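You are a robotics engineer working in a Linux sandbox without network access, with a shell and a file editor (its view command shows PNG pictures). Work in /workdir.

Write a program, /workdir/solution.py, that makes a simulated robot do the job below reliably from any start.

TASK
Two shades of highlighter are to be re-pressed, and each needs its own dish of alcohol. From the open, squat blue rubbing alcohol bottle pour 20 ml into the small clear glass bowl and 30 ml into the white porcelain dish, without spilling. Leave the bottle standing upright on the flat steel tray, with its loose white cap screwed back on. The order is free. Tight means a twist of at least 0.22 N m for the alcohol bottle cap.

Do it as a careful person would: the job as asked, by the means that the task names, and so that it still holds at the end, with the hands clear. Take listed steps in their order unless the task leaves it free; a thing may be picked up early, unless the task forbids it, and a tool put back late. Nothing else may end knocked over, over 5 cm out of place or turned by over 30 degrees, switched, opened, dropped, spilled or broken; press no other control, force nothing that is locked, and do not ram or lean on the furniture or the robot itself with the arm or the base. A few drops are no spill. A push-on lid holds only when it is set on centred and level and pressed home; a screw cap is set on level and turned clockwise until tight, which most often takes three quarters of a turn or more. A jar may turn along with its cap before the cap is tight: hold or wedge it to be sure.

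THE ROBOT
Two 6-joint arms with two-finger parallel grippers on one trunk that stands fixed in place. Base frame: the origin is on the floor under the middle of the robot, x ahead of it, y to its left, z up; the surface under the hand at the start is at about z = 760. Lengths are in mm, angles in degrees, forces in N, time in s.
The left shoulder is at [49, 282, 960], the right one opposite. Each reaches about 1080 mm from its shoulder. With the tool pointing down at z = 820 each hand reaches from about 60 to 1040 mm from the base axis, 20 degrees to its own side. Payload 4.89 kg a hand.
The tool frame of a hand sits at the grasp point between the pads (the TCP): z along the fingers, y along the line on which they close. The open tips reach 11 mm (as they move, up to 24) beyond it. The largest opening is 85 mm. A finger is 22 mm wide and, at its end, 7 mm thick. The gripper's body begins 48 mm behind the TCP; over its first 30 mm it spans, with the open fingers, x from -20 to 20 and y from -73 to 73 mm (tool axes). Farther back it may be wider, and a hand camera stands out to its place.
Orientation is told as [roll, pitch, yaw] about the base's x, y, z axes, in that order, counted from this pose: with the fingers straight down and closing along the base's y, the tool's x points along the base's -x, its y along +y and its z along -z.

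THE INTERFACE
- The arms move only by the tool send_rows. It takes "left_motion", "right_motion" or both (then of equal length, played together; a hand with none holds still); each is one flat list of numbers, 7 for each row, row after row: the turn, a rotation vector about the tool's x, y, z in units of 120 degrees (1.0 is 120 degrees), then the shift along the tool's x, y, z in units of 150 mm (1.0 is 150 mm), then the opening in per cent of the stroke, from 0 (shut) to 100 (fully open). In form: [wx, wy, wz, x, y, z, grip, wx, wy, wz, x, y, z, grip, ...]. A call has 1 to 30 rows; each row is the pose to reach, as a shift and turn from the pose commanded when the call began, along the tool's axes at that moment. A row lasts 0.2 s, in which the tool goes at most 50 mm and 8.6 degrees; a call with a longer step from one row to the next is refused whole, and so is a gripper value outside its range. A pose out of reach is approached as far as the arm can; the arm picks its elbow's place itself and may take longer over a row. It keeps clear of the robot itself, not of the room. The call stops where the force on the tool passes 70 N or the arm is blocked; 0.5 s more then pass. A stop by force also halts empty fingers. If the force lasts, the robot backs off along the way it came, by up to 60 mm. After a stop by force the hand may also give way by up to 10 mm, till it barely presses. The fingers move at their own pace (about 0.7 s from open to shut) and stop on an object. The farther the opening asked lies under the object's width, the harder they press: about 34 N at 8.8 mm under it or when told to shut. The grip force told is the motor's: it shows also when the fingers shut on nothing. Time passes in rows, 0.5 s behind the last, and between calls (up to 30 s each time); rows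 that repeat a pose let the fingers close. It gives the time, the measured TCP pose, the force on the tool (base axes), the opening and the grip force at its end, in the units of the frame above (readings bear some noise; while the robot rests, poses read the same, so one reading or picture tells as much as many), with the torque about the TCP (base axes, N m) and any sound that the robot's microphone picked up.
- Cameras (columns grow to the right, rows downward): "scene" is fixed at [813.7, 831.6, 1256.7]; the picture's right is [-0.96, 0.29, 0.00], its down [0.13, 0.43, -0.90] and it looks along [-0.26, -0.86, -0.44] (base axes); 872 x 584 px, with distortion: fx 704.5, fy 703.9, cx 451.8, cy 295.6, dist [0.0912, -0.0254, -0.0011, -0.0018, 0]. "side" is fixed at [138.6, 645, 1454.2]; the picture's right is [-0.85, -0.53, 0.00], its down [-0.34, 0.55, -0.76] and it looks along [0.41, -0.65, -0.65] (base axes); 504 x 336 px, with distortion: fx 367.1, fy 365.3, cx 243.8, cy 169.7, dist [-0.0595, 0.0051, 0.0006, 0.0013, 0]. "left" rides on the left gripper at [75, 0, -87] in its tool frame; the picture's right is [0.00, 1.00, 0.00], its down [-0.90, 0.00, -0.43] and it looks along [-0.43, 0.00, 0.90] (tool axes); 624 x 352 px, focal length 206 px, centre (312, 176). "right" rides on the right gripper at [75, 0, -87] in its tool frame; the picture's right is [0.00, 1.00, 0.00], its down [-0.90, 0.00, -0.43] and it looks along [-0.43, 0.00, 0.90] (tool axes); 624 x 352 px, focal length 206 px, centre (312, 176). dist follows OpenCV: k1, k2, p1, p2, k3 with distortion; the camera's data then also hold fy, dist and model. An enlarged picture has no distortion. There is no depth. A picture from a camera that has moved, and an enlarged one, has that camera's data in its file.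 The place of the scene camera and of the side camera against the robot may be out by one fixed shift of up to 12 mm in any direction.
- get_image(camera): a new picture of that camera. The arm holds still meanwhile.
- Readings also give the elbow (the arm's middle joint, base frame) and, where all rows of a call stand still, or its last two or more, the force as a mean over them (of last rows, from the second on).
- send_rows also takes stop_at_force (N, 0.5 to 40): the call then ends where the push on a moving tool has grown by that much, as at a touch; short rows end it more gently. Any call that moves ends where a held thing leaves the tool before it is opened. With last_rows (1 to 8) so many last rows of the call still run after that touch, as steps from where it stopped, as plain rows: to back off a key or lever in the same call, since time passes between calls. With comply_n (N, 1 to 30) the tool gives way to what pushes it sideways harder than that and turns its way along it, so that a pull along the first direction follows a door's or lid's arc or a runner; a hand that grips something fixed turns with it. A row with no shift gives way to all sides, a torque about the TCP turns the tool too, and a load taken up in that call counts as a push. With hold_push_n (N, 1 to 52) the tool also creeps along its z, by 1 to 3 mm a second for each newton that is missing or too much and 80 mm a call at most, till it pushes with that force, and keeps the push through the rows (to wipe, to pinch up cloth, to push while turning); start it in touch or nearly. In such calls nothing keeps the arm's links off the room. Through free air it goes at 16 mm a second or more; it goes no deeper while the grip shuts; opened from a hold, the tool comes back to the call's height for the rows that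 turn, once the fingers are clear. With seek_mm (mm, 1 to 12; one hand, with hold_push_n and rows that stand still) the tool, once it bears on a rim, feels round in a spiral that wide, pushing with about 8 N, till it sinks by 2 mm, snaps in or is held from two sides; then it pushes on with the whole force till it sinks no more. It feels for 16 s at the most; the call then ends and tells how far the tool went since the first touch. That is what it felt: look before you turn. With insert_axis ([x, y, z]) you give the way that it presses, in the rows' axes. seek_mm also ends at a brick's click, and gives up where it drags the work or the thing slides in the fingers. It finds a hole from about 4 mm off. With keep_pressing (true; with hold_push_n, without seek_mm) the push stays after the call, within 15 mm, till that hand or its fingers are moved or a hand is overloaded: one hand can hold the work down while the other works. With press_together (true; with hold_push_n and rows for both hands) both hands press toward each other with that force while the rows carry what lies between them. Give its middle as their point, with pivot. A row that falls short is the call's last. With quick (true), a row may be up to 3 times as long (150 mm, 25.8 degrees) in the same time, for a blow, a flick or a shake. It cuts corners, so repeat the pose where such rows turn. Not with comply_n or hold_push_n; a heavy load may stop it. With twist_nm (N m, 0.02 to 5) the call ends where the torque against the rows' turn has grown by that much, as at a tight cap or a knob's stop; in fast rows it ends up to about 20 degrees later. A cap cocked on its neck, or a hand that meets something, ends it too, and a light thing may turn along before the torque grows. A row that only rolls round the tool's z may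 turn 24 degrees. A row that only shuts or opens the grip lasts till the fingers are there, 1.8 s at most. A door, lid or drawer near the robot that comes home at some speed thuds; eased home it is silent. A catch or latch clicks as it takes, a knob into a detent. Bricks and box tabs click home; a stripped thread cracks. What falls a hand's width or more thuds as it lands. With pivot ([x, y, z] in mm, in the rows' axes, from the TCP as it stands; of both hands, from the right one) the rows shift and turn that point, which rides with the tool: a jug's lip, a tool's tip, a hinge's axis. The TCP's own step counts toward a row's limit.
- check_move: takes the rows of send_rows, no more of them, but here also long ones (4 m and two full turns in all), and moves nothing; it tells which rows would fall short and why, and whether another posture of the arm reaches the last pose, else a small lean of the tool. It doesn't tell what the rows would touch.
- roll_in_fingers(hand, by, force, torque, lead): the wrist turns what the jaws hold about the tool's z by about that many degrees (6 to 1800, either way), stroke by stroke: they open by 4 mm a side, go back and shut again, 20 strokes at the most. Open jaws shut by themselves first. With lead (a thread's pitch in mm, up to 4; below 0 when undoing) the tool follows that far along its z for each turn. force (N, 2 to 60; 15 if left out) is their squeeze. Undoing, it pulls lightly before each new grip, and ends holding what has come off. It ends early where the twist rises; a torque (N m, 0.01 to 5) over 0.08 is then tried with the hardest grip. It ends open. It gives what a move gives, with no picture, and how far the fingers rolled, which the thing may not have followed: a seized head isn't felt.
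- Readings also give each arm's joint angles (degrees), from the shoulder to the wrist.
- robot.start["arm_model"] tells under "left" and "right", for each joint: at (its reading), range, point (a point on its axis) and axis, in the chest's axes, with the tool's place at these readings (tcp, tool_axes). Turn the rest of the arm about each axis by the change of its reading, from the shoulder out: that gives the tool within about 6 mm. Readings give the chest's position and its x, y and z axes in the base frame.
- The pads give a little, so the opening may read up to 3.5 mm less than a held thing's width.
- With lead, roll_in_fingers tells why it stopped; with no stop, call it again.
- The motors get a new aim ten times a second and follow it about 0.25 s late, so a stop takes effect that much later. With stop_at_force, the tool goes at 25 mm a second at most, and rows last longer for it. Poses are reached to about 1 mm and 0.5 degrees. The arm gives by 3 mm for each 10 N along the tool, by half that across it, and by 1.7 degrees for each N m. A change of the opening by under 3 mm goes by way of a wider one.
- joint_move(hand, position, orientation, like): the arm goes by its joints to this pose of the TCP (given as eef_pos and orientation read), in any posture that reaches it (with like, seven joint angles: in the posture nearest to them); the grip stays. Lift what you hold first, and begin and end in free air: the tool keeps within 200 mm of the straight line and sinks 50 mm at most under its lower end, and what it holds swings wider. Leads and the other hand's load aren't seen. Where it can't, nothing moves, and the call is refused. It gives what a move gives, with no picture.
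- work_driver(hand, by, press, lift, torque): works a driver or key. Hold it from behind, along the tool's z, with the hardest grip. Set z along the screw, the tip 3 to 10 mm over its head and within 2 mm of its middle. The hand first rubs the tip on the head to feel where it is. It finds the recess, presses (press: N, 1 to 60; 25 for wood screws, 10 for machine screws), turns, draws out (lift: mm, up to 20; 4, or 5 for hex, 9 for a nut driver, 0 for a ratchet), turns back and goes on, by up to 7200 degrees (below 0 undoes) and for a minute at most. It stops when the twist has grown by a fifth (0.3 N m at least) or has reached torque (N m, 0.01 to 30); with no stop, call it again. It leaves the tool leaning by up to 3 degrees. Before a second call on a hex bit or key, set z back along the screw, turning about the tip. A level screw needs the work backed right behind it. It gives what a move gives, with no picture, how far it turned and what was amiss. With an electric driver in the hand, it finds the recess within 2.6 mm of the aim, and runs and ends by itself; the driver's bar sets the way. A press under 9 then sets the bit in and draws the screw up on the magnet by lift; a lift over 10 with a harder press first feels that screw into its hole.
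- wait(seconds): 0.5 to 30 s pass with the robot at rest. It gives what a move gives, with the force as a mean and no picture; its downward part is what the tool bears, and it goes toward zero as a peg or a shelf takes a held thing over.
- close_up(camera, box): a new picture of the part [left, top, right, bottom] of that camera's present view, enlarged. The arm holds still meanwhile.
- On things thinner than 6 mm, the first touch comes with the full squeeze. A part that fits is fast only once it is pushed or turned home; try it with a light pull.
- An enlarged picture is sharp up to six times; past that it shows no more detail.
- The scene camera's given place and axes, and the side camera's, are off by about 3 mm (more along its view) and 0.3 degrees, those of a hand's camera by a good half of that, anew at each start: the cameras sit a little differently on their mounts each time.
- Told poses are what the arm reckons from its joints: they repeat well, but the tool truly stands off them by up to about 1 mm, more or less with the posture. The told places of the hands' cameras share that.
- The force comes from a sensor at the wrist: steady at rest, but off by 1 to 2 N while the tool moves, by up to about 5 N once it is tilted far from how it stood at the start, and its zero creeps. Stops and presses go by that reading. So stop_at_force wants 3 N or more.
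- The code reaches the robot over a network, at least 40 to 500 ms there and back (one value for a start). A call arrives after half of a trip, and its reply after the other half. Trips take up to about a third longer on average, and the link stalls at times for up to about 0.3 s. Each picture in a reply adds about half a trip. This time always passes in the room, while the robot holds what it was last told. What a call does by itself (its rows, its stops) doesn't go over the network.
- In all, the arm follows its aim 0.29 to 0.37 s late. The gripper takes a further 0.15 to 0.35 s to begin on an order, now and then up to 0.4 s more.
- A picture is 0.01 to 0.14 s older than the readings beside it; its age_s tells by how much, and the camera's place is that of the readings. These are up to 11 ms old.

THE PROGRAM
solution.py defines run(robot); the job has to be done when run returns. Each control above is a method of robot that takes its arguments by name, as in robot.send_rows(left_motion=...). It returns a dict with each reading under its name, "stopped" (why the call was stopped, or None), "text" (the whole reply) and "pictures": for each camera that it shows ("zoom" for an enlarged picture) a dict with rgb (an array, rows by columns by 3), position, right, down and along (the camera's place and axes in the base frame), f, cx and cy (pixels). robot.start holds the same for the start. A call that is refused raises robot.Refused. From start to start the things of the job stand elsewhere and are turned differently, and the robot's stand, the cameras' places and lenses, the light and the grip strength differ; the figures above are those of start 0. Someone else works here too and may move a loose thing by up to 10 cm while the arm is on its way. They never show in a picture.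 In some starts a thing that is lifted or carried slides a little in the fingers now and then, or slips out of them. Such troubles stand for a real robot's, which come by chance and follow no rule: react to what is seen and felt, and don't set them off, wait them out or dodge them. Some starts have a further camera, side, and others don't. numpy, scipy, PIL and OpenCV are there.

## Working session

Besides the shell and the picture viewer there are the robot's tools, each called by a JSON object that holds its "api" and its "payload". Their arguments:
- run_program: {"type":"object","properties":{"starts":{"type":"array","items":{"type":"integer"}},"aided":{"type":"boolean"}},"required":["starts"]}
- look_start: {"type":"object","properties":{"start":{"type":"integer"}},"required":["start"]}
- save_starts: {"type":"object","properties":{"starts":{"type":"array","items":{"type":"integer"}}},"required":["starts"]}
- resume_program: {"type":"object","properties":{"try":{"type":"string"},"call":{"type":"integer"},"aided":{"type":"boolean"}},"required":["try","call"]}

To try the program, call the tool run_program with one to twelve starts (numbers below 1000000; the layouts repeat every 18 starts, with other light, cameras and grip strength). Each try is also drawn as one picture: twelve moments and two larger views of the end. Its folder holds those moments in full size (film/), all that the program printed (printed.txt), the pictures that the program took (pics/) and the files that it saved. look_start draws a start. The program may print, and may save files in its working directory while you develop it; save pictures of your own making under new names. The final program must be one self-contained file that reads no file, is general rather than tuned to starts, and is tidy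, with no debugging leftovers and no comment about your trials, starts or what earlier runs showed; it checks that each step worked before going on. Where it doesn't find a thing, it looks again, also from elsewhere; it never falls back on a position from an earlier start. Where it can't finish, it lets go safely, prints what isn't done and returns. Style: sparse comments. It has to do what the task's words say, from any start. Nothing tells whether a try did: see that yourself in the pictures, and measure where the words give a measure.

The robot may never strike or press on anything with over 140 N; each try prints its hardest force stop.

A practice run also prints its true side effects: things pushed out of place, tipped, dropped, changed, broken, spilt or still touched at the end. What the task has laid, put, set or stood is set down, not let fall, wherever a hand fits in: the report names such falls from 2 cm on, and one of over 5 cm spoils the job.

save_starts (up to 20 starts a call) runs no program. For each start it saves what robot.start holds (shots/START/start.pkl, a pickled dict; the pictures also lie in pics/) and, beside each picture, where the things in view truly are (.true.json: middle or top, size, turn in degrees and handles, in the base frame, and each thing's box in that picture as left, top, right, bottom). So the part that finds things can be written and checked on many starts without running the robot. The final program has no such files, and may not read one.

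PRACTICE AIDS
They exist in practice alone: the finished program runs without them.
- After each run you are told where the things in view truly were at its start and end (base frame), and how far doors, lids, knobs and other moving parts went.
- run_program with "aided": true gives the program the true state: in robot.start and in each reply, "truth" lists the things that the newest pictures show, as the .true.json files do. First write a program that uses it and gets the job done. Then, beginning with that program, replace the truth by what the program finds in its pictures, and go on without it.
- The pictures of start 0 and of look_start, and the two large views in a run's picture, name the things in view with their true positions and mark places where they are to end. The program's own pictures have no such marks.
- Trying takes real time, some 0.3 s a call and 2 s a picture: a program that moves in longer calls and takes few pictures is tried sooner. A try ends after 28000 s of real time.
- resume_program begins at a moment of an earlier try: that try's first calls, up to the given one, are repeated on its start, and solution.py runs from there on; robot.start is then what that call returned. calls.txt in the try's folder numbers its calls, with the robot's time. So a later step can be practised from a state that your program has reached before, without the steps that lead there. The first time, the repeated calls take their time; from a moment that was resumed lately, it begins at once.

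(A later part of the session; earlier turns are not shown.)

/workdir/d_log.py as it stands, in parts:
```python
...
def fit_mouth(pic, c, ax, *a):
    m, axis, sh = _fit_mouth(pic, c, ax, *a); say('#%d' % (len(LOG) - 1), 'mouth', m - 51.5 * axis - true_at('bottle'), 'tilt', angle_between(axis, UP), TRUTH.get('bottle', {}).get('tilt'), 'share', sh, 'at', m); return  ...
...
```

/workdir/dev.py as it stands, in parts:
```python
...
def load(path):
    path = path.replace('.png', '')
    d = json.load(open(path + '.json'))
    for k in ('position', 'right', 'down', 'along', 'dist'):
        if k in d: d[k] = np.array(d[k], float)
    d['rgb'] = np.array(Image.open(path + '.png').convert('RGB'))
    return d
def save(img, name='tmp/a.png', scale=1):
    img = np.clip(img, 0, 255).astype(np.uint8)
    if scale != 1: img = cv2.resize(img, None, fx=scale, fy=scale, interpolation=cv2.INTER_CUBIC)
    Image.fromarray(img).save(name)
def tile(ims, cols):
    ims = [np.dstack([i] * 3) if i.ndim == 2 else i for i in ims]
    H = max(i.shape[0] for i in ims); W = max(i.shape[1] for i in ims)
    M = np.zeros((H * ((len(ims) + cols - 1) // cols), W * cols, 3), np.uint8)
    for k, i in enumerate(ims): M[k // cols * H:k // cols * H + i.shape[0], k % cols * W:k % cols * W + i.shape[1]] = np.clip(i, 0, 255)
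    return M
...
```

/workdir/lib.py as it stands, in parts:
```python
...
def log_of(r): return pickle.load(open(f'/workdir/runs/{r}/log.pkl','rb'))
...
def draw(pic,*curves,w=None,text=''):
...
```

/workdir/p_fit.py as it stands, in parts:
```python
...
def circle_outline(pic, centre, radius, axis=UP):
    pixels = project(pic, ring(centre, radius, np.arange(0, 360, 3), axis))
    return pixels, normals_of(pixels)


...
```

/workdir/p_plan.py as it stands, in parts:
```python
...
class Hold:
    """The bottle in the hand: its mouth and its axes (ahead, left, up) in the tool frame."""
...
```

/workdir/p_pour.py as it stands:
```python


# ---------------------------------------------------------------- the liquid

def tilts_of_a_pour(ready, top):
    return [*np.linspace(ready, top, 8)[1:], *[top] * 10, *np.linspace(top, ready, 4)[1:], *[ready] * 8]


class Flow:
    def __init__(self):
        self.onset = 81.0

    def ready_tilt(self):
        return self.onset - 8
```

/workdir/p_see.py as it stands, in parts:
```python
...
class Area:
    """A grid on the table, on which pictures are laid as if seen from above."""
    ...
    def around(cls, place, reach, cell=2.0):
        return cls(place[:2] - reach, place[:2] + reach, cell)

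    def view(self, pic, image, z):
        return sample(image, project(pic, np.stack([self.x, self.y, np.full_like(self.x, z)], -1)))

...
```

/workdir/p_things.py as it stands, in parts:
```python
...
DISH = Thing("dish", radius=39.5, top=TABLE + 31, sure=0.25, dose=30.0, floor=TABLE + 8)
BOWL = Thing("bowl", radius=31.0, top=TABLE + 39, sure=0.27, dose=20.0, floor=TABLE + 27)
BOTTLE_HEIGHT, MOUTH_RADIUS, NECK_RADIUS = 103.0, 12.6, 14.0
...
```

```bash
cd /workdir && cat dev.py tmp/sheet.py mock.py && cat runs/014_start44/notes.txt | cut -c1-200 | head -90
```

```text
import json, glob, pickle, numpy as np, cv2
from PIL import Image
np.set_printoptions(precision=2, suppress=True, linewidth=200)
def load(path):
    path = path.replace('.png', '')
    d = json.load(open(path + '.json'))
    for k in ('position', 'right', 'down', 'along', 'dist'):
        if k in d: d[k] = np.array(d[k], float)
    d['rgb'] = np.array(Image.open(path + '.png').convert('RGB'))
    return d
def save(img, name='tmp/a.png', scale=1):
    img = np.clip(img, 0, 255).astype(np.uint8)
    if scale != 1: img = cv2.resize(img, None, fx=scale, fy=scale, interpolation=cv2.INTER_CUBIC)
    Image.fromarray(img).save(name)
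def tile(ims, cols):
    ims = [np.dstack([i] * 3) if i.ndim == 2 else i for i in ims]
    H = max(i.shape[0] for i in ims); W = max(i.shape[1] for i in ims)
    M = np.zeros((H * ((len(ims) + cols - 1) // cols), W * cols, 3), np.uint8)
    for k, i in enumerate(ims): M[k // cols * H:k // cols * H + i.shape[0], k % cols * W:k % cols * W + i.shape[1]] = np.clip(i, 0, 255)
    return M
def true_of(i):
    d = {}
    for f in glob.glob(f'shots/{i}/pics/*.true.json'):
        for t in json.load(open(f))['things']:
            d.setdefault(t['name'], {}).update(t)
    return d
import sys; sys.path.insert(0,'.')
from dev import *
def sheet(runs, pat, cols, w, out='tmp/a.png'):
    import re
    ims=[]
    for r in runs:
        for k,e in enumerate(pickle.load(open(f'runs/{r}/log.pkl','rb'))):
            if re.fullmatch(pat,e['tag']):
                a=e['pic']['rgb']; a=cv2.resize(a,(w,int(w*a.shape[0]/a.shape[1])),interpolation=cv2.INTER_AREA)
                cv2.putText(a,f"{r[2:]} {k} {e['tag']}",(2,12),0,.42,(255,255,0)); ims.append(a)
    save(tile(ims,cols),out)
if __name__=='__main__': sheet(sys.argv[4:],sys.argv[1],int(sys.argv[2]),int(sys.argv[3]))
"""kinematic mock: python3 mock.py [layouts] ; MOVE=thing to shift one thing by up to 100 mm"""
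import sys,os; from dev import *
import warnings,time; warnings.filterwarnings('ignore')
exec(''.join(open('/workdir/'+f).read() for f in ('p_core.py','p_things.py','p_plan.py','p_fit.py','p_see.py','p_pour.py','p_job.py')))
def places_of(i):
    T=true_of(i); g=lambda n: np.array(T[n].get('centre',T[n].get('top')))
    P=dict(bottle=g('rubbing alcohol bottle'),dish=g('porcelain mixing dish'),bowl=g('small glass bowl'),tray=g('drying tray')); P['cap']=P['bowl']-[385,219,13]; P['tamper']=P['cap']+[290,-225,0]; P['pot']=P['bowl']+[-17,61,0]; P['lid']=P['cap']+[428,-245,0]
    return P
SIZE=dict(bottle=(38.4,863),dish=(40,791),bowl=(31,799),cap=(17,776),tamper=(22,818),pot=(15,786),lid=(36,818))
def segdist(a,b,c,d):
    s=np.linspace(0,1,12)[:,None]; return np.linalg.norm((a+(b-a)*s)[:,None]-(c+(d-c)*s)[None],axis=2).min()
class Mock:
    class Refused(Exception): pass
    def __init__(s,i,P):
        s.start=pickle.load(open(f'shots/{i}/start.pkl','rb')); s.P=P; s.r=dict(s.start); s.t=0; s.bad={}; s.held={}; s.strokes=0; s.gap=1e9; s.trace=[]
        s.k={n:Arm(s,n) for n in('left','right')}; s.aim={n:s.k[n].pose for n in s.k}; s.fl={n:False for n in s.k}; s.w={n:85. for n in s.k}; s.q={n:s.k[n].joints(*s.aim[n],False)[0] for n in s.k}; s.capped=False
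    def warn(s,k,v): s.bad.setdefault(k,(round(s.t),v))
    def links(s,n):
        a=s.k[n]; p,r=s.aim[n]; q=np.radians(s.q[n]); ah=heading(-a.side*s.q[n][0]); el=a.base+a.upper*(np.sin(q[1])*ah+np.cos(q[1])*UP); kn=el+a.fore*(np.sin(q[1]+q[2])*ah+np.cos(q[1]+q[2])*UP)
        return [a.base,el,kn,p-a.hand*r[:,2],p-130*r[:,2]]
    def put(s,n,p,r,jump=False):
        a=s.k[n]; q,spare=a.joints(p,r,s.fl[n])
        if spare<0: s.warn('reach',(n,p))
        if (q<a.limits[:,0]).any() or (q>a.limits[:,1]).any(): s.warn('limit',(n,q))
        if not jump and np.abs(q-s.q[n]).max()>30: s.warn('jump',(n,q,s.q[n]))
        if abs(abs(q[4])-90)>75: s.warn('singular',(n,q))
        s.q[n]=q; s.aim[n]=(p,r)
        pts=p+HAND*[1,0.75 if s.w[n]<62 else 1,1]@r.T
        if s.held.get(n)=='bottle':
            pts=load_points(Hold(),(p,r)); s.P['bottle']=p+r@Hold().mouth
        if s.held.get(n)=='cap': s.P['cap']=p.copy()
        if pts[:,2].min()<759: s.warn('table',(n,p))
        for k,(rad,top) in SIZE.items():
            if k in s.held.values() or (k=='cap' and s.capped): continue
            if k in('bottle','cap') and apart(p,s.P[k])<70 and (k=='cap' or s.fl[n]) : continue
            if k=='bottle' and apart(p,s.P[k])<5: continue
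            if ((np.hypot(*(pts-s.P[k])[:,:2].T)<rad+2)&(pts[:,2]<top+2)).any(): s.warn('hit '+k,(n,p))
        A,B=s.links('left'),s.links('right'); g=min(segdist(a,b,c,d) for a,b in zip(A,A[1:]) for c,d in zip(B,B[1:]))
        if g<s.gap: s.gap,s.gapt=g,s.t
    def reply(s,stopped=None):
        for n in s.k:
            p,r=s.aim[n]; s.r[n+'_eef_pos']=p; s.r[n+'_orientation']=Rotation.from_matrix(r@TOOL_DOWN).as_euler('xyz',degrees=True); s.r[n+'_gripper_width']=s.w[n]; s.r[n+'_joint angles']=np.insert(s.q[n],2,0)
            s.r[n+'_wrist_torque']=[0,0,.4 if stopped=='twist' else 0]
        return dict(s.r,stopped=stopped,text='',t=s.t)
    def send_rows(s,left_motion=None,right_motion=None,**o):
        n='left' if left_motion else 'right'; rows=np.reshape(left_motion or right_motion,(-1,7)); P0,R0=s.aim[n]; assert len(rows)<=30
        s.t+=.8
        for row in rows:
            p,r=P0+R0@row[3:6]*150,R0@Rotation.from_rotvec(row[:3]*120,degrees=True).as_matrix(); p0,r0=s.aim[n]; d=Rotation.from_matrix(r0.T@r).as_rotvec(degrees=True); s.t+=.2
            roll=np.hypot(d[0],d[1])<.01 and np.linalg.norm(p-p0)<.01
            if np.linalg.norm(p-p0)>50 or np.linalg.norm(d)>(24 if roll else 8.6): s.warn('refused',(n,p-p0,d))
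            s.put(n,p,r); w=row[6]*.85
            if w<10 and n not in s.held:
                s.held[n]='bottle' if s.fl[n] else 'cap'
            if w>10 and n in s.held: s.capped|=s.held[n]=='cap' and p[2]>860; del s.held[n]
            s.w[n]={'bottle':74,'cap':33}[s.held[n]] if n in s.held else w
            if 'stop_at_force' in o and s.held.get(n)=='bottle' and s.P['bottle'][2]<864.5: return s.reply('force')
            if 'stop_at_force' in o and s.held.get(n)=='cap' and p[2]<883 and p[2]>800: return s.reply('force')
        if 'twist_nm' in o:
            s.strokes+=1
            if s.strokes==3: return s.reply('twist')
        return s.reply()
    def joint_move(s,hand,position,orientation,like):
        s.fl[hand]=like[5]<0; s.t+=5; s.put(hand,np.array(position),Rotation.from_euler('xyz',orientation,degrees=True).as_matrix()@TOOL_DOWN,True); return s.reply()
    def get_image(s,camera): s.cam=camera; return dict(pictures={camera:s.start['pictures'][camera]})
    def close_up(s,camera,box): s.cam=camera; return dict(pictures={'zoom':s.start['pictures'][camera]})
def spot(thing,pics,near=None,reach=125):
    if near is not None and M.pending and M.pending[0]==thing.name: M.P[thing.name]=M.P[thing.name]+M.pending[1]; M.pending=None
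    p=at_height(M.P[thing.name],thing.top)
    while True: yield (p,1.) if near is None or apart(p,near)<reach else (near,0.)
def fit_mouth(pic,c,ax,level=False): return (c,ax,1.) if 'bottle' in M.held.values() else (at_height(M.P['bottle'],c[2]),UP,1.)
def fit_rim(pic,v,p): return p,1.
def covered_depth(*a): return 12
def on_tray(pic,p): return apart(p,M.P['tray'])<20
def off_table(pics,area,z): return 1.*((np.hypot(area.x-M.P['tamper'][0],area.y-M.P['tamper'][1])<16)|((abs(area.x-M.P['bowl'][0]+97)<135)&(abs(area.y-M.P['bowl'][1])<180)))
Job.volume=lambda s,v: 0
def nt(s,v,vol):
    s.n=getattr(s,'n',0)+1; return None if s.n%3==0 else (88 if v is DISH else 93)
Job.next_tilt=nt
for name in ('fill','grip_bottle','seat_cap','stand_bottle'):
    def wrap(f,name=name):
        def g(s,*a):
            M.trace.append({'fill':lambda:f'{a[0].name}:{s.carrier.name[0]}{a[1].azimuth:.0f}/{a[1].lean}/{a[1].cost:.1f}','grip_bottle':lambda:f'grip:{a[0].name[0]}{a[1]:.0f}','seat_cap':lambda:f'cap:{a[0].name[0]}{a[3]:.0f}','stand_bottle':lambda:'stand'}[name]()); return f(s,*a)
        return g
    setattr(Job,name,wrap(getattr(Job,name)))
rng=np.random.default_rng(int(os.environ.get('SEED',0)))
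for i in [int(a) for a in sys.argv[1:]] or range(18):
    P=places_of(i); M=Mock(i,P); M.pending=None; t0=time.time(); k=os.environ.get('MOVE')
    if k:
        for _ in range(99):
            d=heading(rng.uniform(0,360))*rng.uniform(60,100); q=P[k]+d
            if all(apart(q,P[o])>SIZE.get(k,(90,))[0]+SIZE.get(o,(90,))[0]+20 for o in P if o!=k) and q[0]>P['cap'][0]-100: break
        if k=='tray': M.P[k]=q
        else: M.pending=(k,d)
    print(i,end=' '); run(M); print(' '.join(M.trace),f't={M.t:.0f} gap {M.gap:.0f}@{M.gapt:.0f} cpu {time.time()-t0:.0f}',M.bad or '')
   0.0 > pour dish
   0.0 > survey
   1.7 left [] [450.0, 200.6, 1079.8] [-0.1, -0.2, 0.0] F [0.9, 1.3, -0.2] Tz 0.00 w 85.10 0.00 
   4.2 right [] [449.2, -200.2, 1080.0] [-0.3, -0.1, -0.1] F [0.0, -0.9, 0.7] Tz 0.00 w 85.10 0.00 
  13.4 #5 spot bottle [-15.  43.] 0.61
  13.4 #5 spot dish [0. 1.] 0.47
  13.4 #5 spot cap [2. 0.] 1.20
  13.4 #5 spot tray [0. 1.] 0.90
  13.4 #5 spot bowl [  15. -343.] 0.32
  27.7 #6 spot bowl [  17. -342.] 0.32
  27.7    rim bowl [  12.1 -342.4] 0.29
  27.7 #6 spot bowl [-147.  -27.] 0.31
  30.0 #7 spot bowl [-152.  -42.] 0.03
  30.0 #7 spot bowl [ 1. -1.] 0.31
  33.1 #8 spot bowl [-2. -3.] 0.43
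  33.1    rim bowl [ 1.7 -0.4] 0.84
  53.5 joint_move left [-78.0, -0.2, 0.0, 118.2, 11.9, -67.8, -6.4]
  53.5 > grip_bottle left -34.70
  62.4 #9 spot bottle [-33.4  30.6] 0.77
  62.4 #10 mouth [-1.3  0.9  0.1] tilt 1.58 0 share 0.54 at [590.9 -98.9 862.6]
  62.4 ! grip_bottle Trouble('the bottle is not where it was')
  62.4 ! pour Trouble('the bottle is not where it was')
  62.4 > recover
  67.4 > pour dish
  67.4 > survey
  80.9 joint_move left [-70.0, 2.0, 0.0, 95.7, 97.6, 89.8, -15.0]
  99.2 #16 spot bottle [3. 1.] 0.63
 121.5 joint_move right [-78.0, -0.2, 0.0, 118.1, 11.6, -67.7, -6.3]
 121.5 > grip_bottle right 15.09
 129.5 #17 spot bottle [-24.4  -2.4] 0.68
 129.5 #18 mouth [-1.3 -0.6  1.2] tilt 0.72 0 share 0.99 at [590.3 -99.4 863.7]
 133.1 #19 mouth [-1.2 -0.7  0.9] tilt 0.71 0 share 1.00 at [590.5 -99.6 863.4]
 137.5 right ['stop_at_force'] [593.0, -100.6, 805.4] [0.7, 75.0, -164.7] F [-0.8, 0.0, 3.0] Tz -0.04 w 85.10 0.00 
 137.5 #20 mouth [-0.4 -0.5  1.2] tilt 0.32 0 share 1.00 at [590.9 -99.5 863.7]
 141.5 right [] [589.7, -99.4, 806.1] [-1.1, 75.1, -165.7] F [0.0, 0.0, 3.2] Tz 0.01 w 76.20 21.80 
 143.6 #21 mouth [-0.2 -0.6  0.3] tilt 0.32 0 share 1.00 at [591.  -99.5 944.8] HOLD pitch 14.7 slid [ 0.3 -0.2 -0.9]
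 151.6 #22 spot dish [ 2.5 -0.5] 0.83
 151.6    rim dish [ 1.4 -1. ] 0.77
 151.6 > fill dish Stance(azimuth=np.float64(-26.2285580398026), lean=-90, cost=np.float64(7.315836801533045))
 151.6 #23 mouth [-0.8 -0.7  0.7] tilt 59.75 60 share 1.00 at [ 618.7 -430.7  919.6] HOLD pitch 14.7 slid [ 0.3 -0.2 -0.9]
 154.8 TOP dish 85.49
 154.8 #25 mouth [ 0.  -0.8 -0.2] tilt 72.83 73 share 1.00 at [ 632.5 -441.   875. ] HOLD pitch 14.7 slid [ 0.3 -0.3 -0.9]
 162.5 #26 mouth [-0.6 -0.7 -0.1] tilt 72.94 73 share 0.99 at [ 632.8 -440.9  875. ] HOLD pitch 14.7 slid [ 0.3 -0.4 -0.9]
 164.7 TOP dish 85.94
 164.7 #28 mouth [-2.9 -0.3  2. ] tilt 77.18 76 share 0.78 at [ 630.5 -441.6  875.4] HOLD pitch 14.0 slid [ 0.7 -0.6 -3.5]
 172.4 #29 mouth [-0.2 -0.   0.3] tilt 76.45 76 share 0.99 at [ 634.3 -441.8  874.4] HOLD pitch 14.7 slid [ 0.2 -0.3 -0.8]
 174.6 TOP dish 87.09
 174.6 #31 mouth [-2.9  0.4  1.4] tilt 77.78 77 share 0.78 at [ 630.6 -442.1  874.3] HOLD pitch 14.1 slid [ 0.7 -0.7 -3.4]
 182.4 #32 mouth [-0.1 -0.5  0.6] tilt 76.78 77 share 0.99 at [ 634.6 -441.4  874.4] HOLD pitch 14.7 slid [ 0.2 -0.3 -0.9]
 184.5 TOP dish 87.89
 184.5 #34 mouth [-2.3 -0.5  1.4] tilt 78.79 78 share 0.79 at [ 631.1 -442.2  874.4] HOLD pitch 14.0 slid [ 0.8 -0.6 -3.5]
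 192.3 #35 mouth [-1.1 -0.5  0.2] tilt 78.17 78 share 0.97 at [ 634.3 -441.6  873.8] HOLD pitch 14.7 slid [ 0.2 -0.3 -0.9]
 200.3 > pour bowl
 200.3 #37 mouth [-0.1 -0.2  0.1] tilt 0.23 0 share 1.00 at [ 567.9 -398.4  943.6] HOLD pitch 14.5 slid [ 0.1 -0.3 -1.1]
 209.3 #38 spot bowl [-1.3  0.6] 0.35
 209.3    rim bowl [0.1 0.3] 0.91
 209.3 > fill bowl Stance(azimuth=np.float64(26.575744397420923), lean=90, cost=np.float64(11.219864923577067))
 209.3 #39 mouth [-0.1 -0.2  1. ] tilt 60.18 60 share 1.00 at [885.8 -12.3 919.6] HOLD pitch 14.6 slid [ 0.  -0.3 -1.1]
 212.7 TOP bowl 90.05
 212.7 #41 mouth [-2.8 -1.1  1.5] tilt 79.75 79 share 0.80 at [893.8  -1.6 880.7] HOLD pitch 13.9 slid [ 0.5 -0.1 -3.7]
 220.6 #42 mouth [-0.6 -1.  -0.2] tilt 79.03 79 share 0.99 at [898.   -2.2 879.6] HOLD pitch 14.5 slid [ 0.  -0.3 -1.1]
 222.7 TOP bowl 91.73
 222.7 #44 mouth [-3.2 -0.3  1.2] tilt 81.90 81 share 0.78 at [893.4  -1.5 879.4] HOLD pitch 13.9 slid [ 0.5 -0.  -3.7]
 230.6 #45 mouth [-0.5 -0.3  0.3] tilt 81.10 81 share 0.98 at [897.9  -1.2 879.3] HOLD pitch 14.6 slid [ 0.1 -0.2 -1. ]
 232.7 TOP bowl 92.95
 232.7 #47 mouth [-3.4 -0.3  2. ] tilt 83.41 83 share 0.82 at [893.   -1.5 877.9] HOLD pitch 13.8 slid [ 0.4  0.  -3.9]
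 240.5 #48 mouth [-0.8 -0.5  0.6] tilt 82.94 83 share 1.00 at [897.5  -1.2 878. ] HOLD pitch 14.6 slid [ 0.1 -0.2 -1. ]
 248.7 #50 mouth [-0.  -0.8  0.3] tilt 0.31 0 share 1.00 at [835.7 -45.6 944.8] HOLD pitch 14.7 slid [ 0.3 -0.2 -0.8]
 248.7 > stand_bottle [516.  60. 864.]
 253.4 #51 mouth [-0.6 -0.8  1. ] tilt 0.13 0 share 1.00 at [515.4  59.3 945.5] HOLD pitch 14.6 slid [ 0.2 -0.1 -1. ]
 258.5 right ['stop_at_force'] [514.7, 59.1, 807.4] [-0.6, 75.3, -149.9] F [-0.8, 0.4, 3.5] Tz -0.12 w 76.20 21.50 ["stopped in row 10 (right hand): the force on the tool changed by as much as was ask
 258.5 #52 mouth [-0.3 -0.3  0.3] tilt 0.20 0 share 1.00 at [515.8  59.8 864.8] HOLD pitch 14.5 slid [ 0.2 -0.2 -1. ]
 261.2 right [] [513.7, 59.2, 807.4] [-0.5, 75.3, -149.8] F [-0.7, -0.1, 2.8] Tz -0.04 w 85.10 0.10 
 264.4 #53 mouth [-1.1 -1.   0.3] tilt 0.47 0 share 0.99 at [515.3  59.2 864.8]
 264.4 #54 on tray True [ 0.  1. 49.]
 264.4 > close_bottle
 278.8 > take_cap left
 285.7 left [] [523.0, -189.9, 923.9] [-0.2, 0.2, -104.8] F [0.5, 1.7, 0.6] Tz 0.03 w 59.20 0.00 
 285.7 #55 spot cap [1. 1.] 1.25
 288.0 #56 spot cap [0. 1.] 1.15
 291.0 left ['stop_at_force'] [513.1, -217.2, 780.5] [-0.2, 0.2, -104.8] F [0.9, 1.2, 0.6] Tz 0.02 w 59.20 0.10 
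 292.9 TRUTH moved cap [510.0, -220.0, 768.0] [513.0, -221.0, 768.0]
 292.9 left [] [513.5, -217.4, 783.4] [0.0, 0.0, -104.8] F [-0.1, 0.8, 3.9] Tz -0.01 w 33.60 22.20 
 295.2 left [] [513.5, -217.3, 783.5] [0.0, 0.1, -104.8] F [0.7, 1.4, 0.3] Tz -0.01 w 49.60 0.00 
 299.0 left [] [513.7, -217.3, 783.3] [0.0, 0.1, -14.9] F [0.3, -0.2, 4.5] Tz 0.01 w 33.30 21.80 
 307.5 > grip_bottle right 30.44
 316.4 #57 spot bottle [-30.2 -12.7] 0.67
 316.4 #58 mouth [-1.2 -1.  -0.2] tilt 0.55 0 share 1.00 at [515.3  59.2 864.3]
 319.9 #59 mouth [-1.2 -0.6  0.1] tilt 0.74 0 share 1.00 at [515.4  59.7 864.6]
 324.4 right ['stop_at_force'] [514.2, 58.8, 806.5] [0.7, 75.0, -148.8] F [-2.1, 0.0, 3.0] Tz -0.15 w 85.10 0.00 
```

```bash
cd /workdir && python3 tmp/sheet.py 'volume' 4 400 014_start38 014_start44; cat tmp/t10.py; cat runs/014_start38/printed.txt
```

```text
import sys; sys.path.insert(0,'.')
from lib import *
ims=[]
def blue(pic): c=log_colour(pic,1.0); return c[...,2]-c[...,0]
for r,k,e in entries(sys.argv[1:],'(look zoom|empty|pool|after) (dish|bowl)'):
    v=DISH if 'dish' in e['tag'] else BOWL; pic=e['pic']; T=np.array(e['truth'][v.name]['centre'])
    p,sc=spot_white_disc([pic],Area.around(T,40,1.),v.radius,v.top) if v is DISH else spot_glass_rim([pic],Area.around(T,60,0.75),v.radius,v.top-1)
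    c,sh=fit_rim(pic,v,p); out=f'{r} {k} {e["tag"]} spot {(p-T)[:2]} {sc:.2f} rim {(c-T)[:2]} {sh:.2f}'
    cur=[circle_outline(pic,c,v.radius)[0][::3]]
    if e['tag'][:4] in('pool','afte'):
        f=blue(pic); best=(-9,)
        def ol(q):
            px,n=circle_outline(pic,at_height(c,q[0]),q[1]); return px[vis],n[vis]
        for z in np.arange(768,792,1.):
            for rad in np.arange(16,36,.5):
                pts=ring(at_height(c,z),rad,np.arange(0,360,3)); at=pts+(pic['position']-pts)*((v.top-z)/(pic['position'][2]-z)); vis=np.hypot(*(at-c)[:,:2].T)<v.radius-3.5
                if vis.sum()<50: continue
                px,n=ol((z,rad)); d=np.nan_to_num(sample(f,px[None]-2.5*n)-sample(f,px[None]+2.5*n))
                s=np.clip(d,-.05,.06).sum()
                if s>best[0]: best=(s,z,rad,vis)
        vis=best[3]; q,s2=fit_outline(f,ol,best[1:3],(4,3),least=0.004)
        out+=f' pool z {q[0]-760:.2f} r {q[1]:.2f} vis {vis.mean():.2f} share {s2:.2f}'; cur.append(ol(q)[0][::2])
        ims.append(draw(pic,*cur,w=468,text=f'{r[2:]} {k}'))
    print(out)
save(tile(ims,3))
dump dish [85.6, 86.9, 88.4, 89.9, 91.4, 92.6, 94.4]
Traceback (most recent call last):
  File "solution.py", line 1267, in run
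    _run(Spy(robot)); after_run(NOW['job'])
                      ~~~~~~~~~^^^^^^^^^^^^
  File "solution.py", line 1295, in after_run
    r = arm.aim[1]; arm.follow([(q, turn(heading(pan + 90), -a) @ r) for a in [*range(5, 121, 5)] + [120] * 20])
                    ~~~~~~~~~~^^^^^^^^^^^^^^^^^^^^^^^^^^^^^^^^^^^^^^^^^^^^^^^^^^^^^^^^^^^^^^^^^^^^^^^^^^^^^^^^^^
  File "solution.py", line 172, in follow
    raise Trouble(f"the {self.name} arm was stopped: {why}")
<run_path>.Trouble: the right arm was stopped: out of reach
```

View /workdir/tmp/a.png

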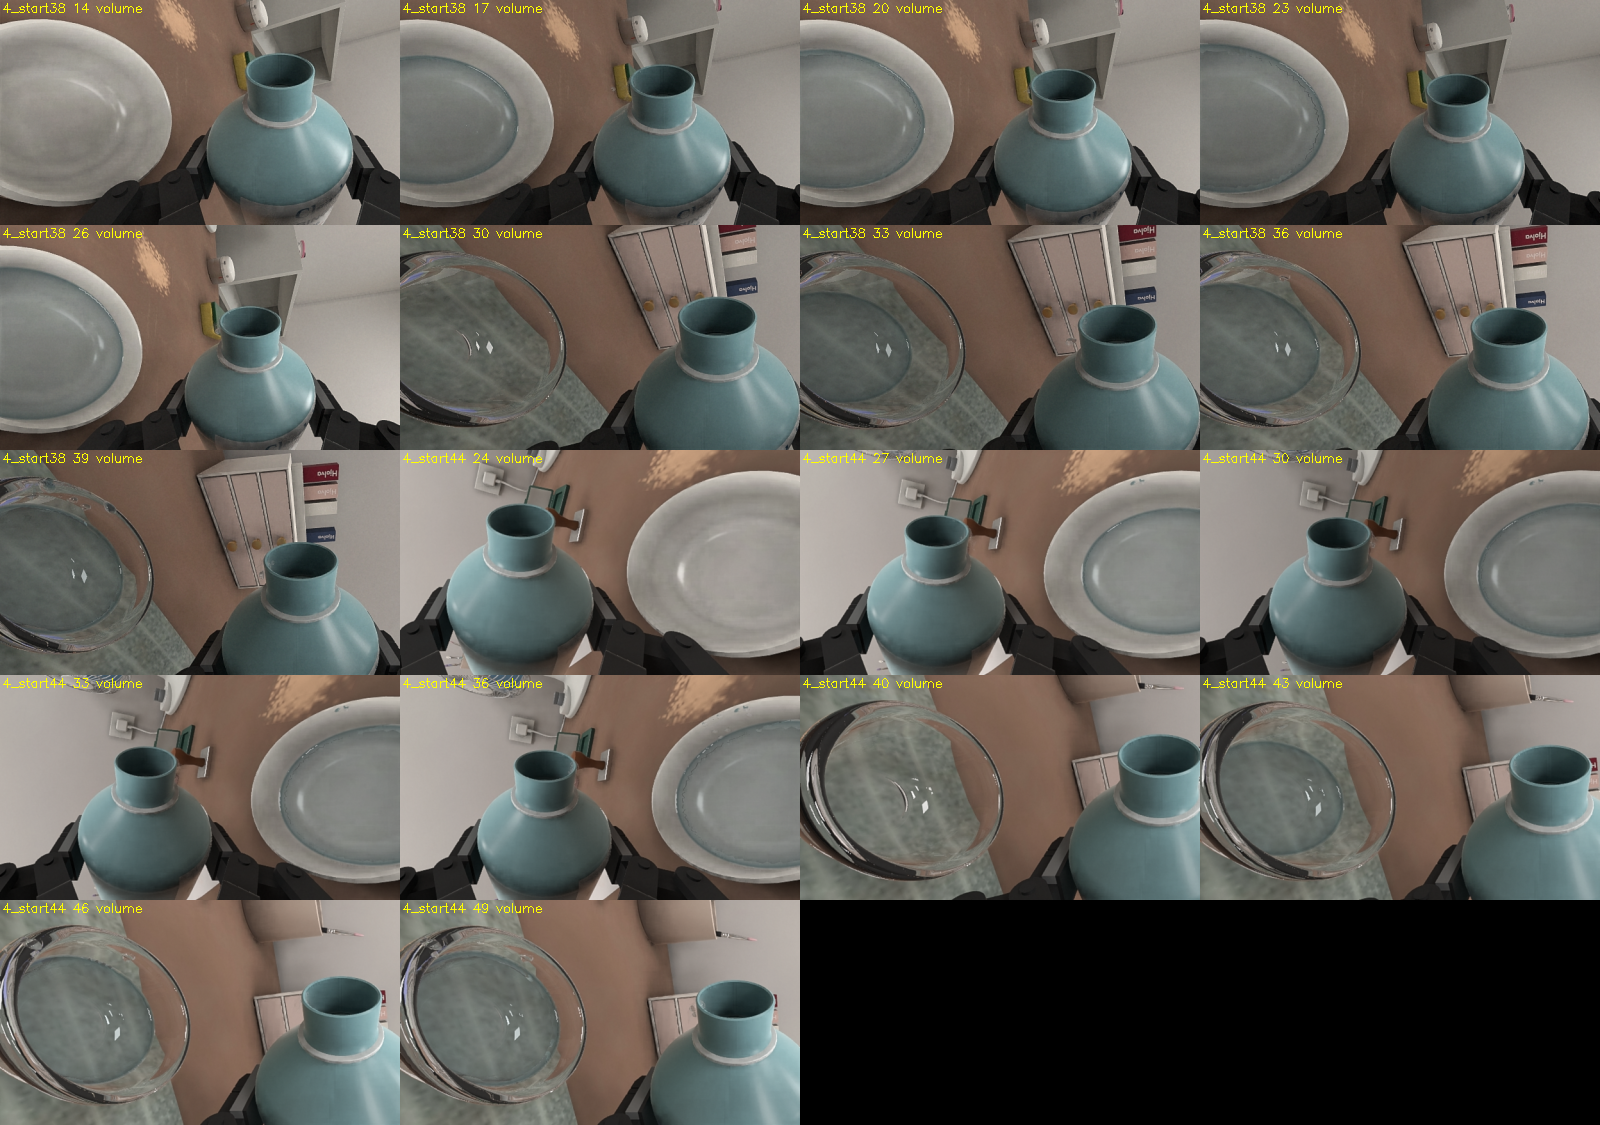

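```bash
cd /workdir && cat > tmp/t20.py <<'E'
import sys; sys.path.insert(0,'.')
from lib import *
L=log_of('014_start44'); ims=[]
for k in (25,26,28,29,41,42):
    e=L[k]; pic=e['pic']; c,rad,ax=e['args']
    m,axis,sh=fit_mouth(pic,c,ax); print(k,m,axis,sh,pic['f'],pic.get('age_s'), (c-pic['position'])@pic['along'])
    ims.append(draw(pic,circle_outline(pic,m,MOUTH_RADIUS,axis)[0][::2],text=str(k)))
save(tile(ims,2))
E
python3 tmp/t20.py
```

```text
25 [ 632.48 -440.98  874.98] [-0.42 -0.86  0.3 ] 1.0 817.1 0.063 76.0717582958219
26 [ 632.8 -440.9  875. ] [-0.42 -0.86  0.29] 0.9916666666666667 817.1 0.069 76.0579253950049
28 [ 630.49 -441.57  875.37] [-0.42 -0.88  0.22] 0.7833333333333333 817.1 0.089 76.07806384970465
29 [ 634.33 -441.76  874.39] [-0.44 -0.87  0.23] 0.9916666666666667 787.0 0.066 74.08830209410277
41 [893.82  -1.62 880.71] [-0.43  0.88  0.18] 0.8 822.3 0.062 76.06094895562755
42 [898.04  -2.17 879.57] [-0.45  0.87  0.19] 0.9833333333333333 791.8 0.072 74.0164408760877
```

View /workdir/tmp/a.png

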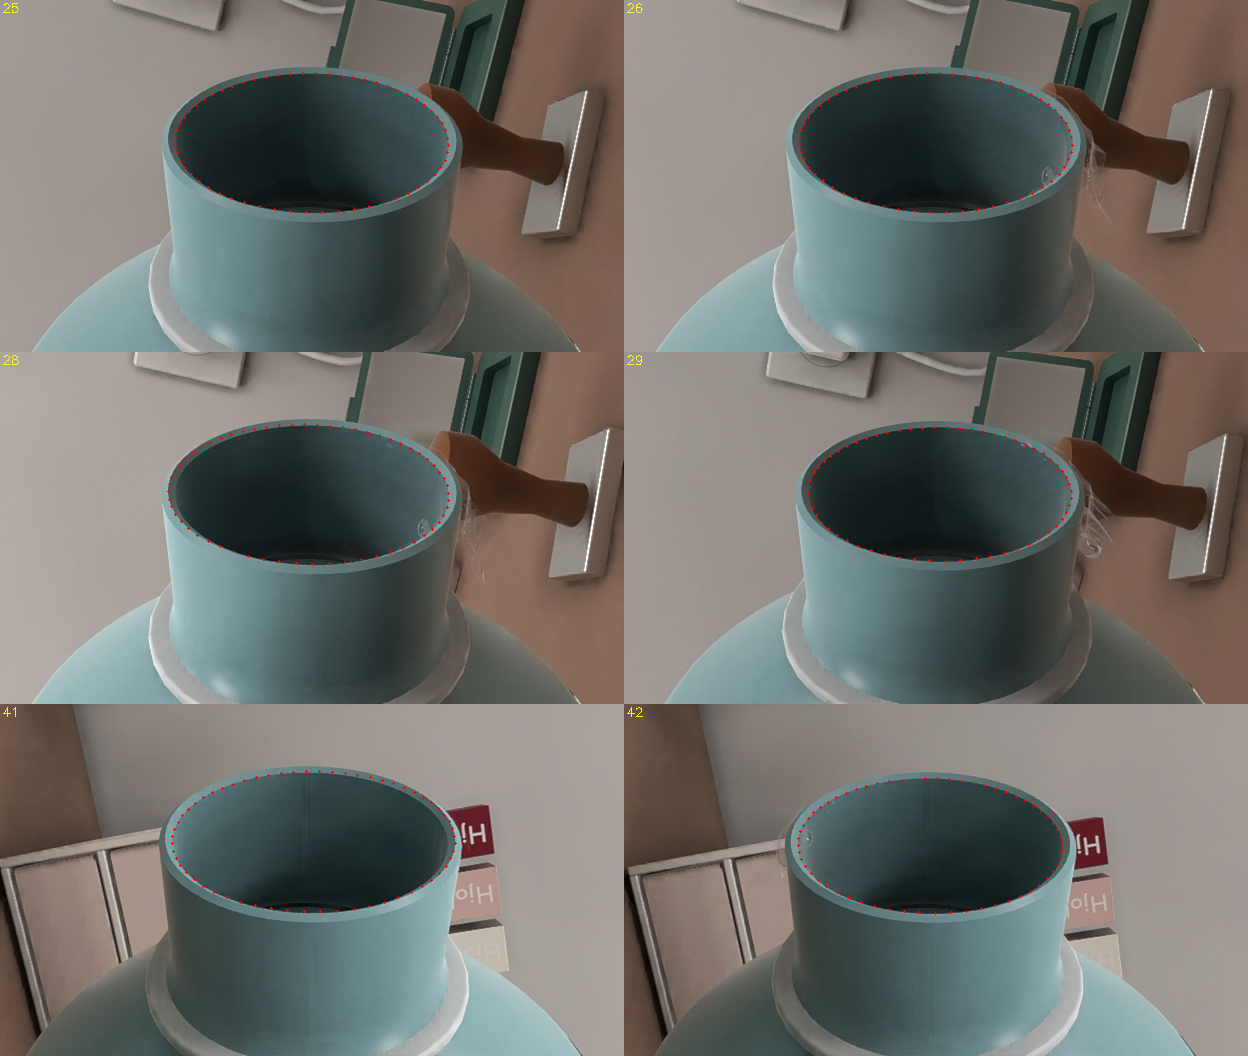

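```bash
cd /workdir && python3 tmp/sheet.py '(rim|grip_bottle wide)' 4 400 014_start38 014_start44; cp tmp/a.png tmp/b.png; python3 tmp/sheet.py '(pool|after) (dish|bowl)' 5 320 012_start1 012_start14; grep -n "def bottle_score" -A14 old/*.py | head -60; grep -n "lean" a3.py | head
```

```text
38:    say('holder', H.name, {k: (int(s.azimuth), s.lean) for k, s in st.items()})
```

View /workdir/tmp/b.png

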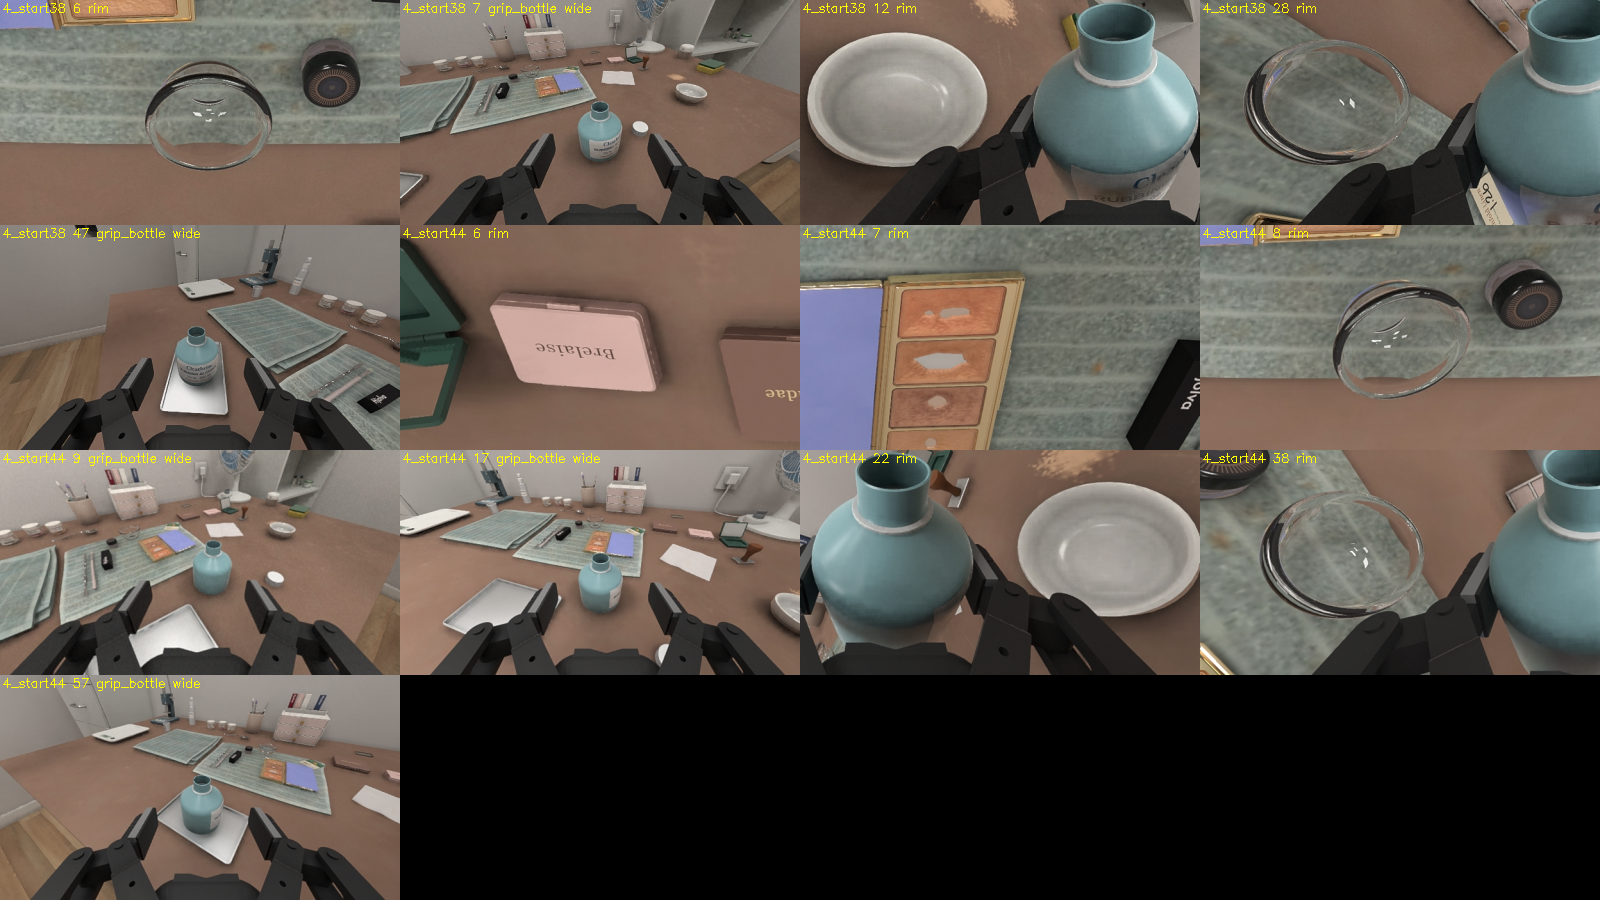

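View /workdir/tmp/a.png

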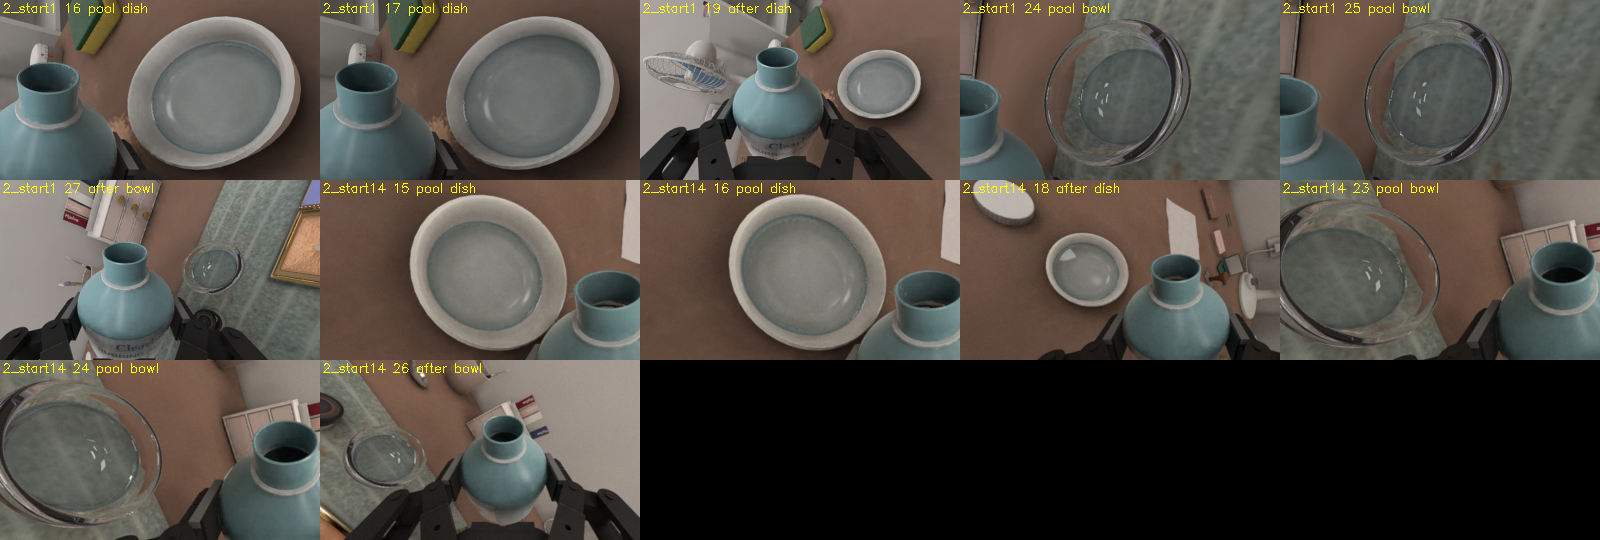

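```bash
cd /workdir && cat > tmp/t21.py <<'E'
import sys; sys.path.insert(0,'.')
from lib import *
ims=[]
for r,ks in (('014_start44',(27,33,36,49)),('014_start38',(26,39))):
    L=log_of(r)
    for k in ks:
        e=L[k]; pic=e['pic']; v=DISH if e['vessel']=='dish' else BOWL
        p,R=e['pose']; A=Area.around(e['place'],50,0.2)
        a=A.view(pic,pic['rgb'],v.top-2); a=np.nan_to_num(a).astype(np.uint8).copy()
        m=p+R@Hold().mouth; ax=R@Hold().axes[:,2]
        f=lambda q:(int((q[1]-A.low[1])/.2),int((q[0]-A.low[0])/.2))
        cv2.arrowedLine(a,f(m),f(m+12*ax),(255,0,0),1); cv2.circle(a,f(pic['position']),5,(0,255,0))
        print(k,pic['position']-e['place'],pic['f'])
        ims.append(a)
save(tile(ims,3))
E
python3 tmp/t21.py
```

```text
27 [-73.49  -0.89  95.19] 277.1
33 [-72.87  -1.95  93.47] 267.8
36 [-73.83  -1.59  93.42] 268.4
49 [-77.41   4.47  78.48] 336.6
26 [-31.69  66.19  87.71] 254.8
39 [-63.56  37.25  81.48] 306.2
```

View /workdir/tmp/a.png

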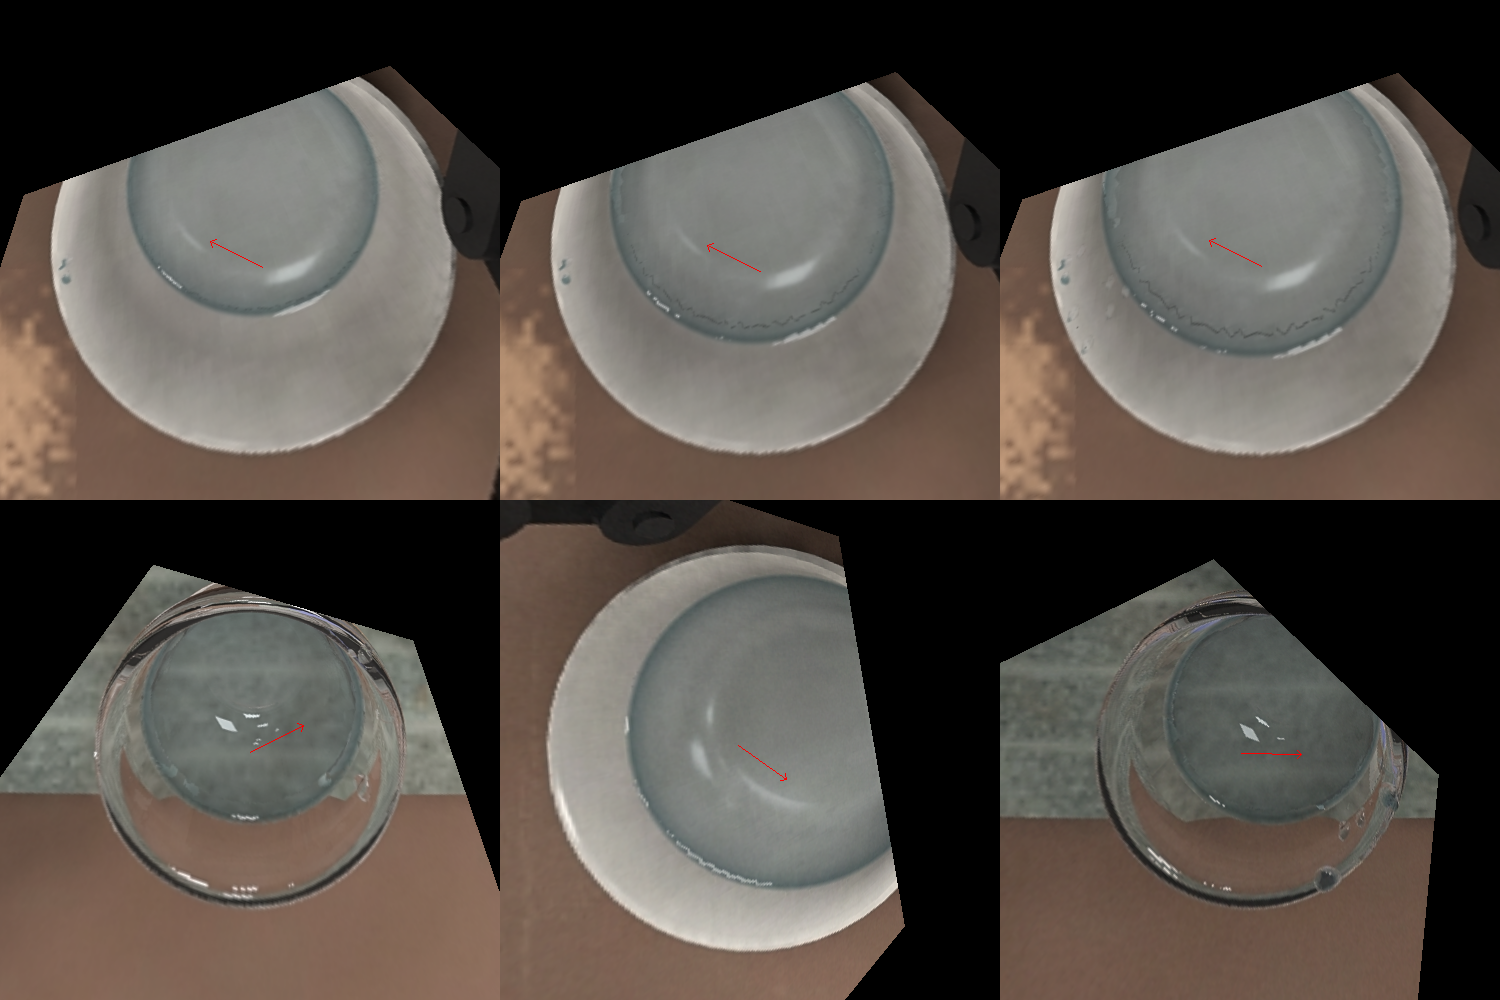

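```bash
cd /workdir && python3 - <<'E'
import pickle,collections,glob
for r in ('012_start1','013_start20','014_start44'):
    L=pickle.load(open(f'runs/{r}/log.pkl','rb')); print(r,collections.Counter(e['tag'] for e in L), L[0].keys())
E
ls runs | tr '\n' ' '; ls tmp | tr '\n' ' '
```

```text
012_start1 Counter({'mouth': 5, 'survey': 4, 'regrasp': 3, 'pool dish': 2, 'pool bowl': 2, 'hover': 1, 'hover zoom': 1, 'at bottle': 1, 'gripped': 1, 'lifted': 1, 'look dish': 1, 'look zoom dish': 1, 'empty dish': 1, 'after dish': 1, 'look bowl': 1, 'look zoom bowl': 1, 'empty bowl': 1, 'after bowl': 1, 'waiting': 1, 'over cap': 1, 'over cap zoom': 1, 'cap gripped': 1, 'cap lifted': 1, 'over stand': 1, 'stood': 1, 'beside mouth': 1, 'beside mouth zoom': 1, 'cap over mouth': 1, 'seated': 1, 'tight': 1, 'end': 1}) dict_keys(['tag', 'pic', 'pose', 'arm', 'truth', 'lens'])
013_start20 Counter({'survey': 6, 'zoom': 4, 'scene': 1}) dict_keys(['tag', 'pic', 'pose', 'arm', 'station'])
014_start44 Counter({'measure_hold': 21, 'survey wide': 12, 'mouth': 9, 'volume': 9, 'rim': 5, 'grip_bottle wide': 3, 'take_cap': 2, 'cap_is_on': 2, 'stand_bottle wide': 1}) dict_keys(['tag', 'by', 'pic', 'pose', 'arm', 't', 'truth', 'fresh', 'args'])
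002_start0 003_start0 004_start0 005_start0 006_start0 007_start0 008_start0 009_start0 010_start0 011_start1 011_start14 011_start7 012_start1 012_start14 012_start7 013_start20 013_start21 013_start22 013_start23 013_start26 013_start27 013_start28 013_start29 013_start31 013_start32 013_start33 013_start35 014_start38 014_start44 a.png b.png g1.py g2.py lib0.py m_scene0.png m_scene1.png m_scene2.png sheet.py t1.py t10.py t11.py t12.py t13.py t14.py t15.py t16.py t2.py t20.py t21.py t3.py t4.py t5.py t6.py t7.py t8.py t9.py 
```

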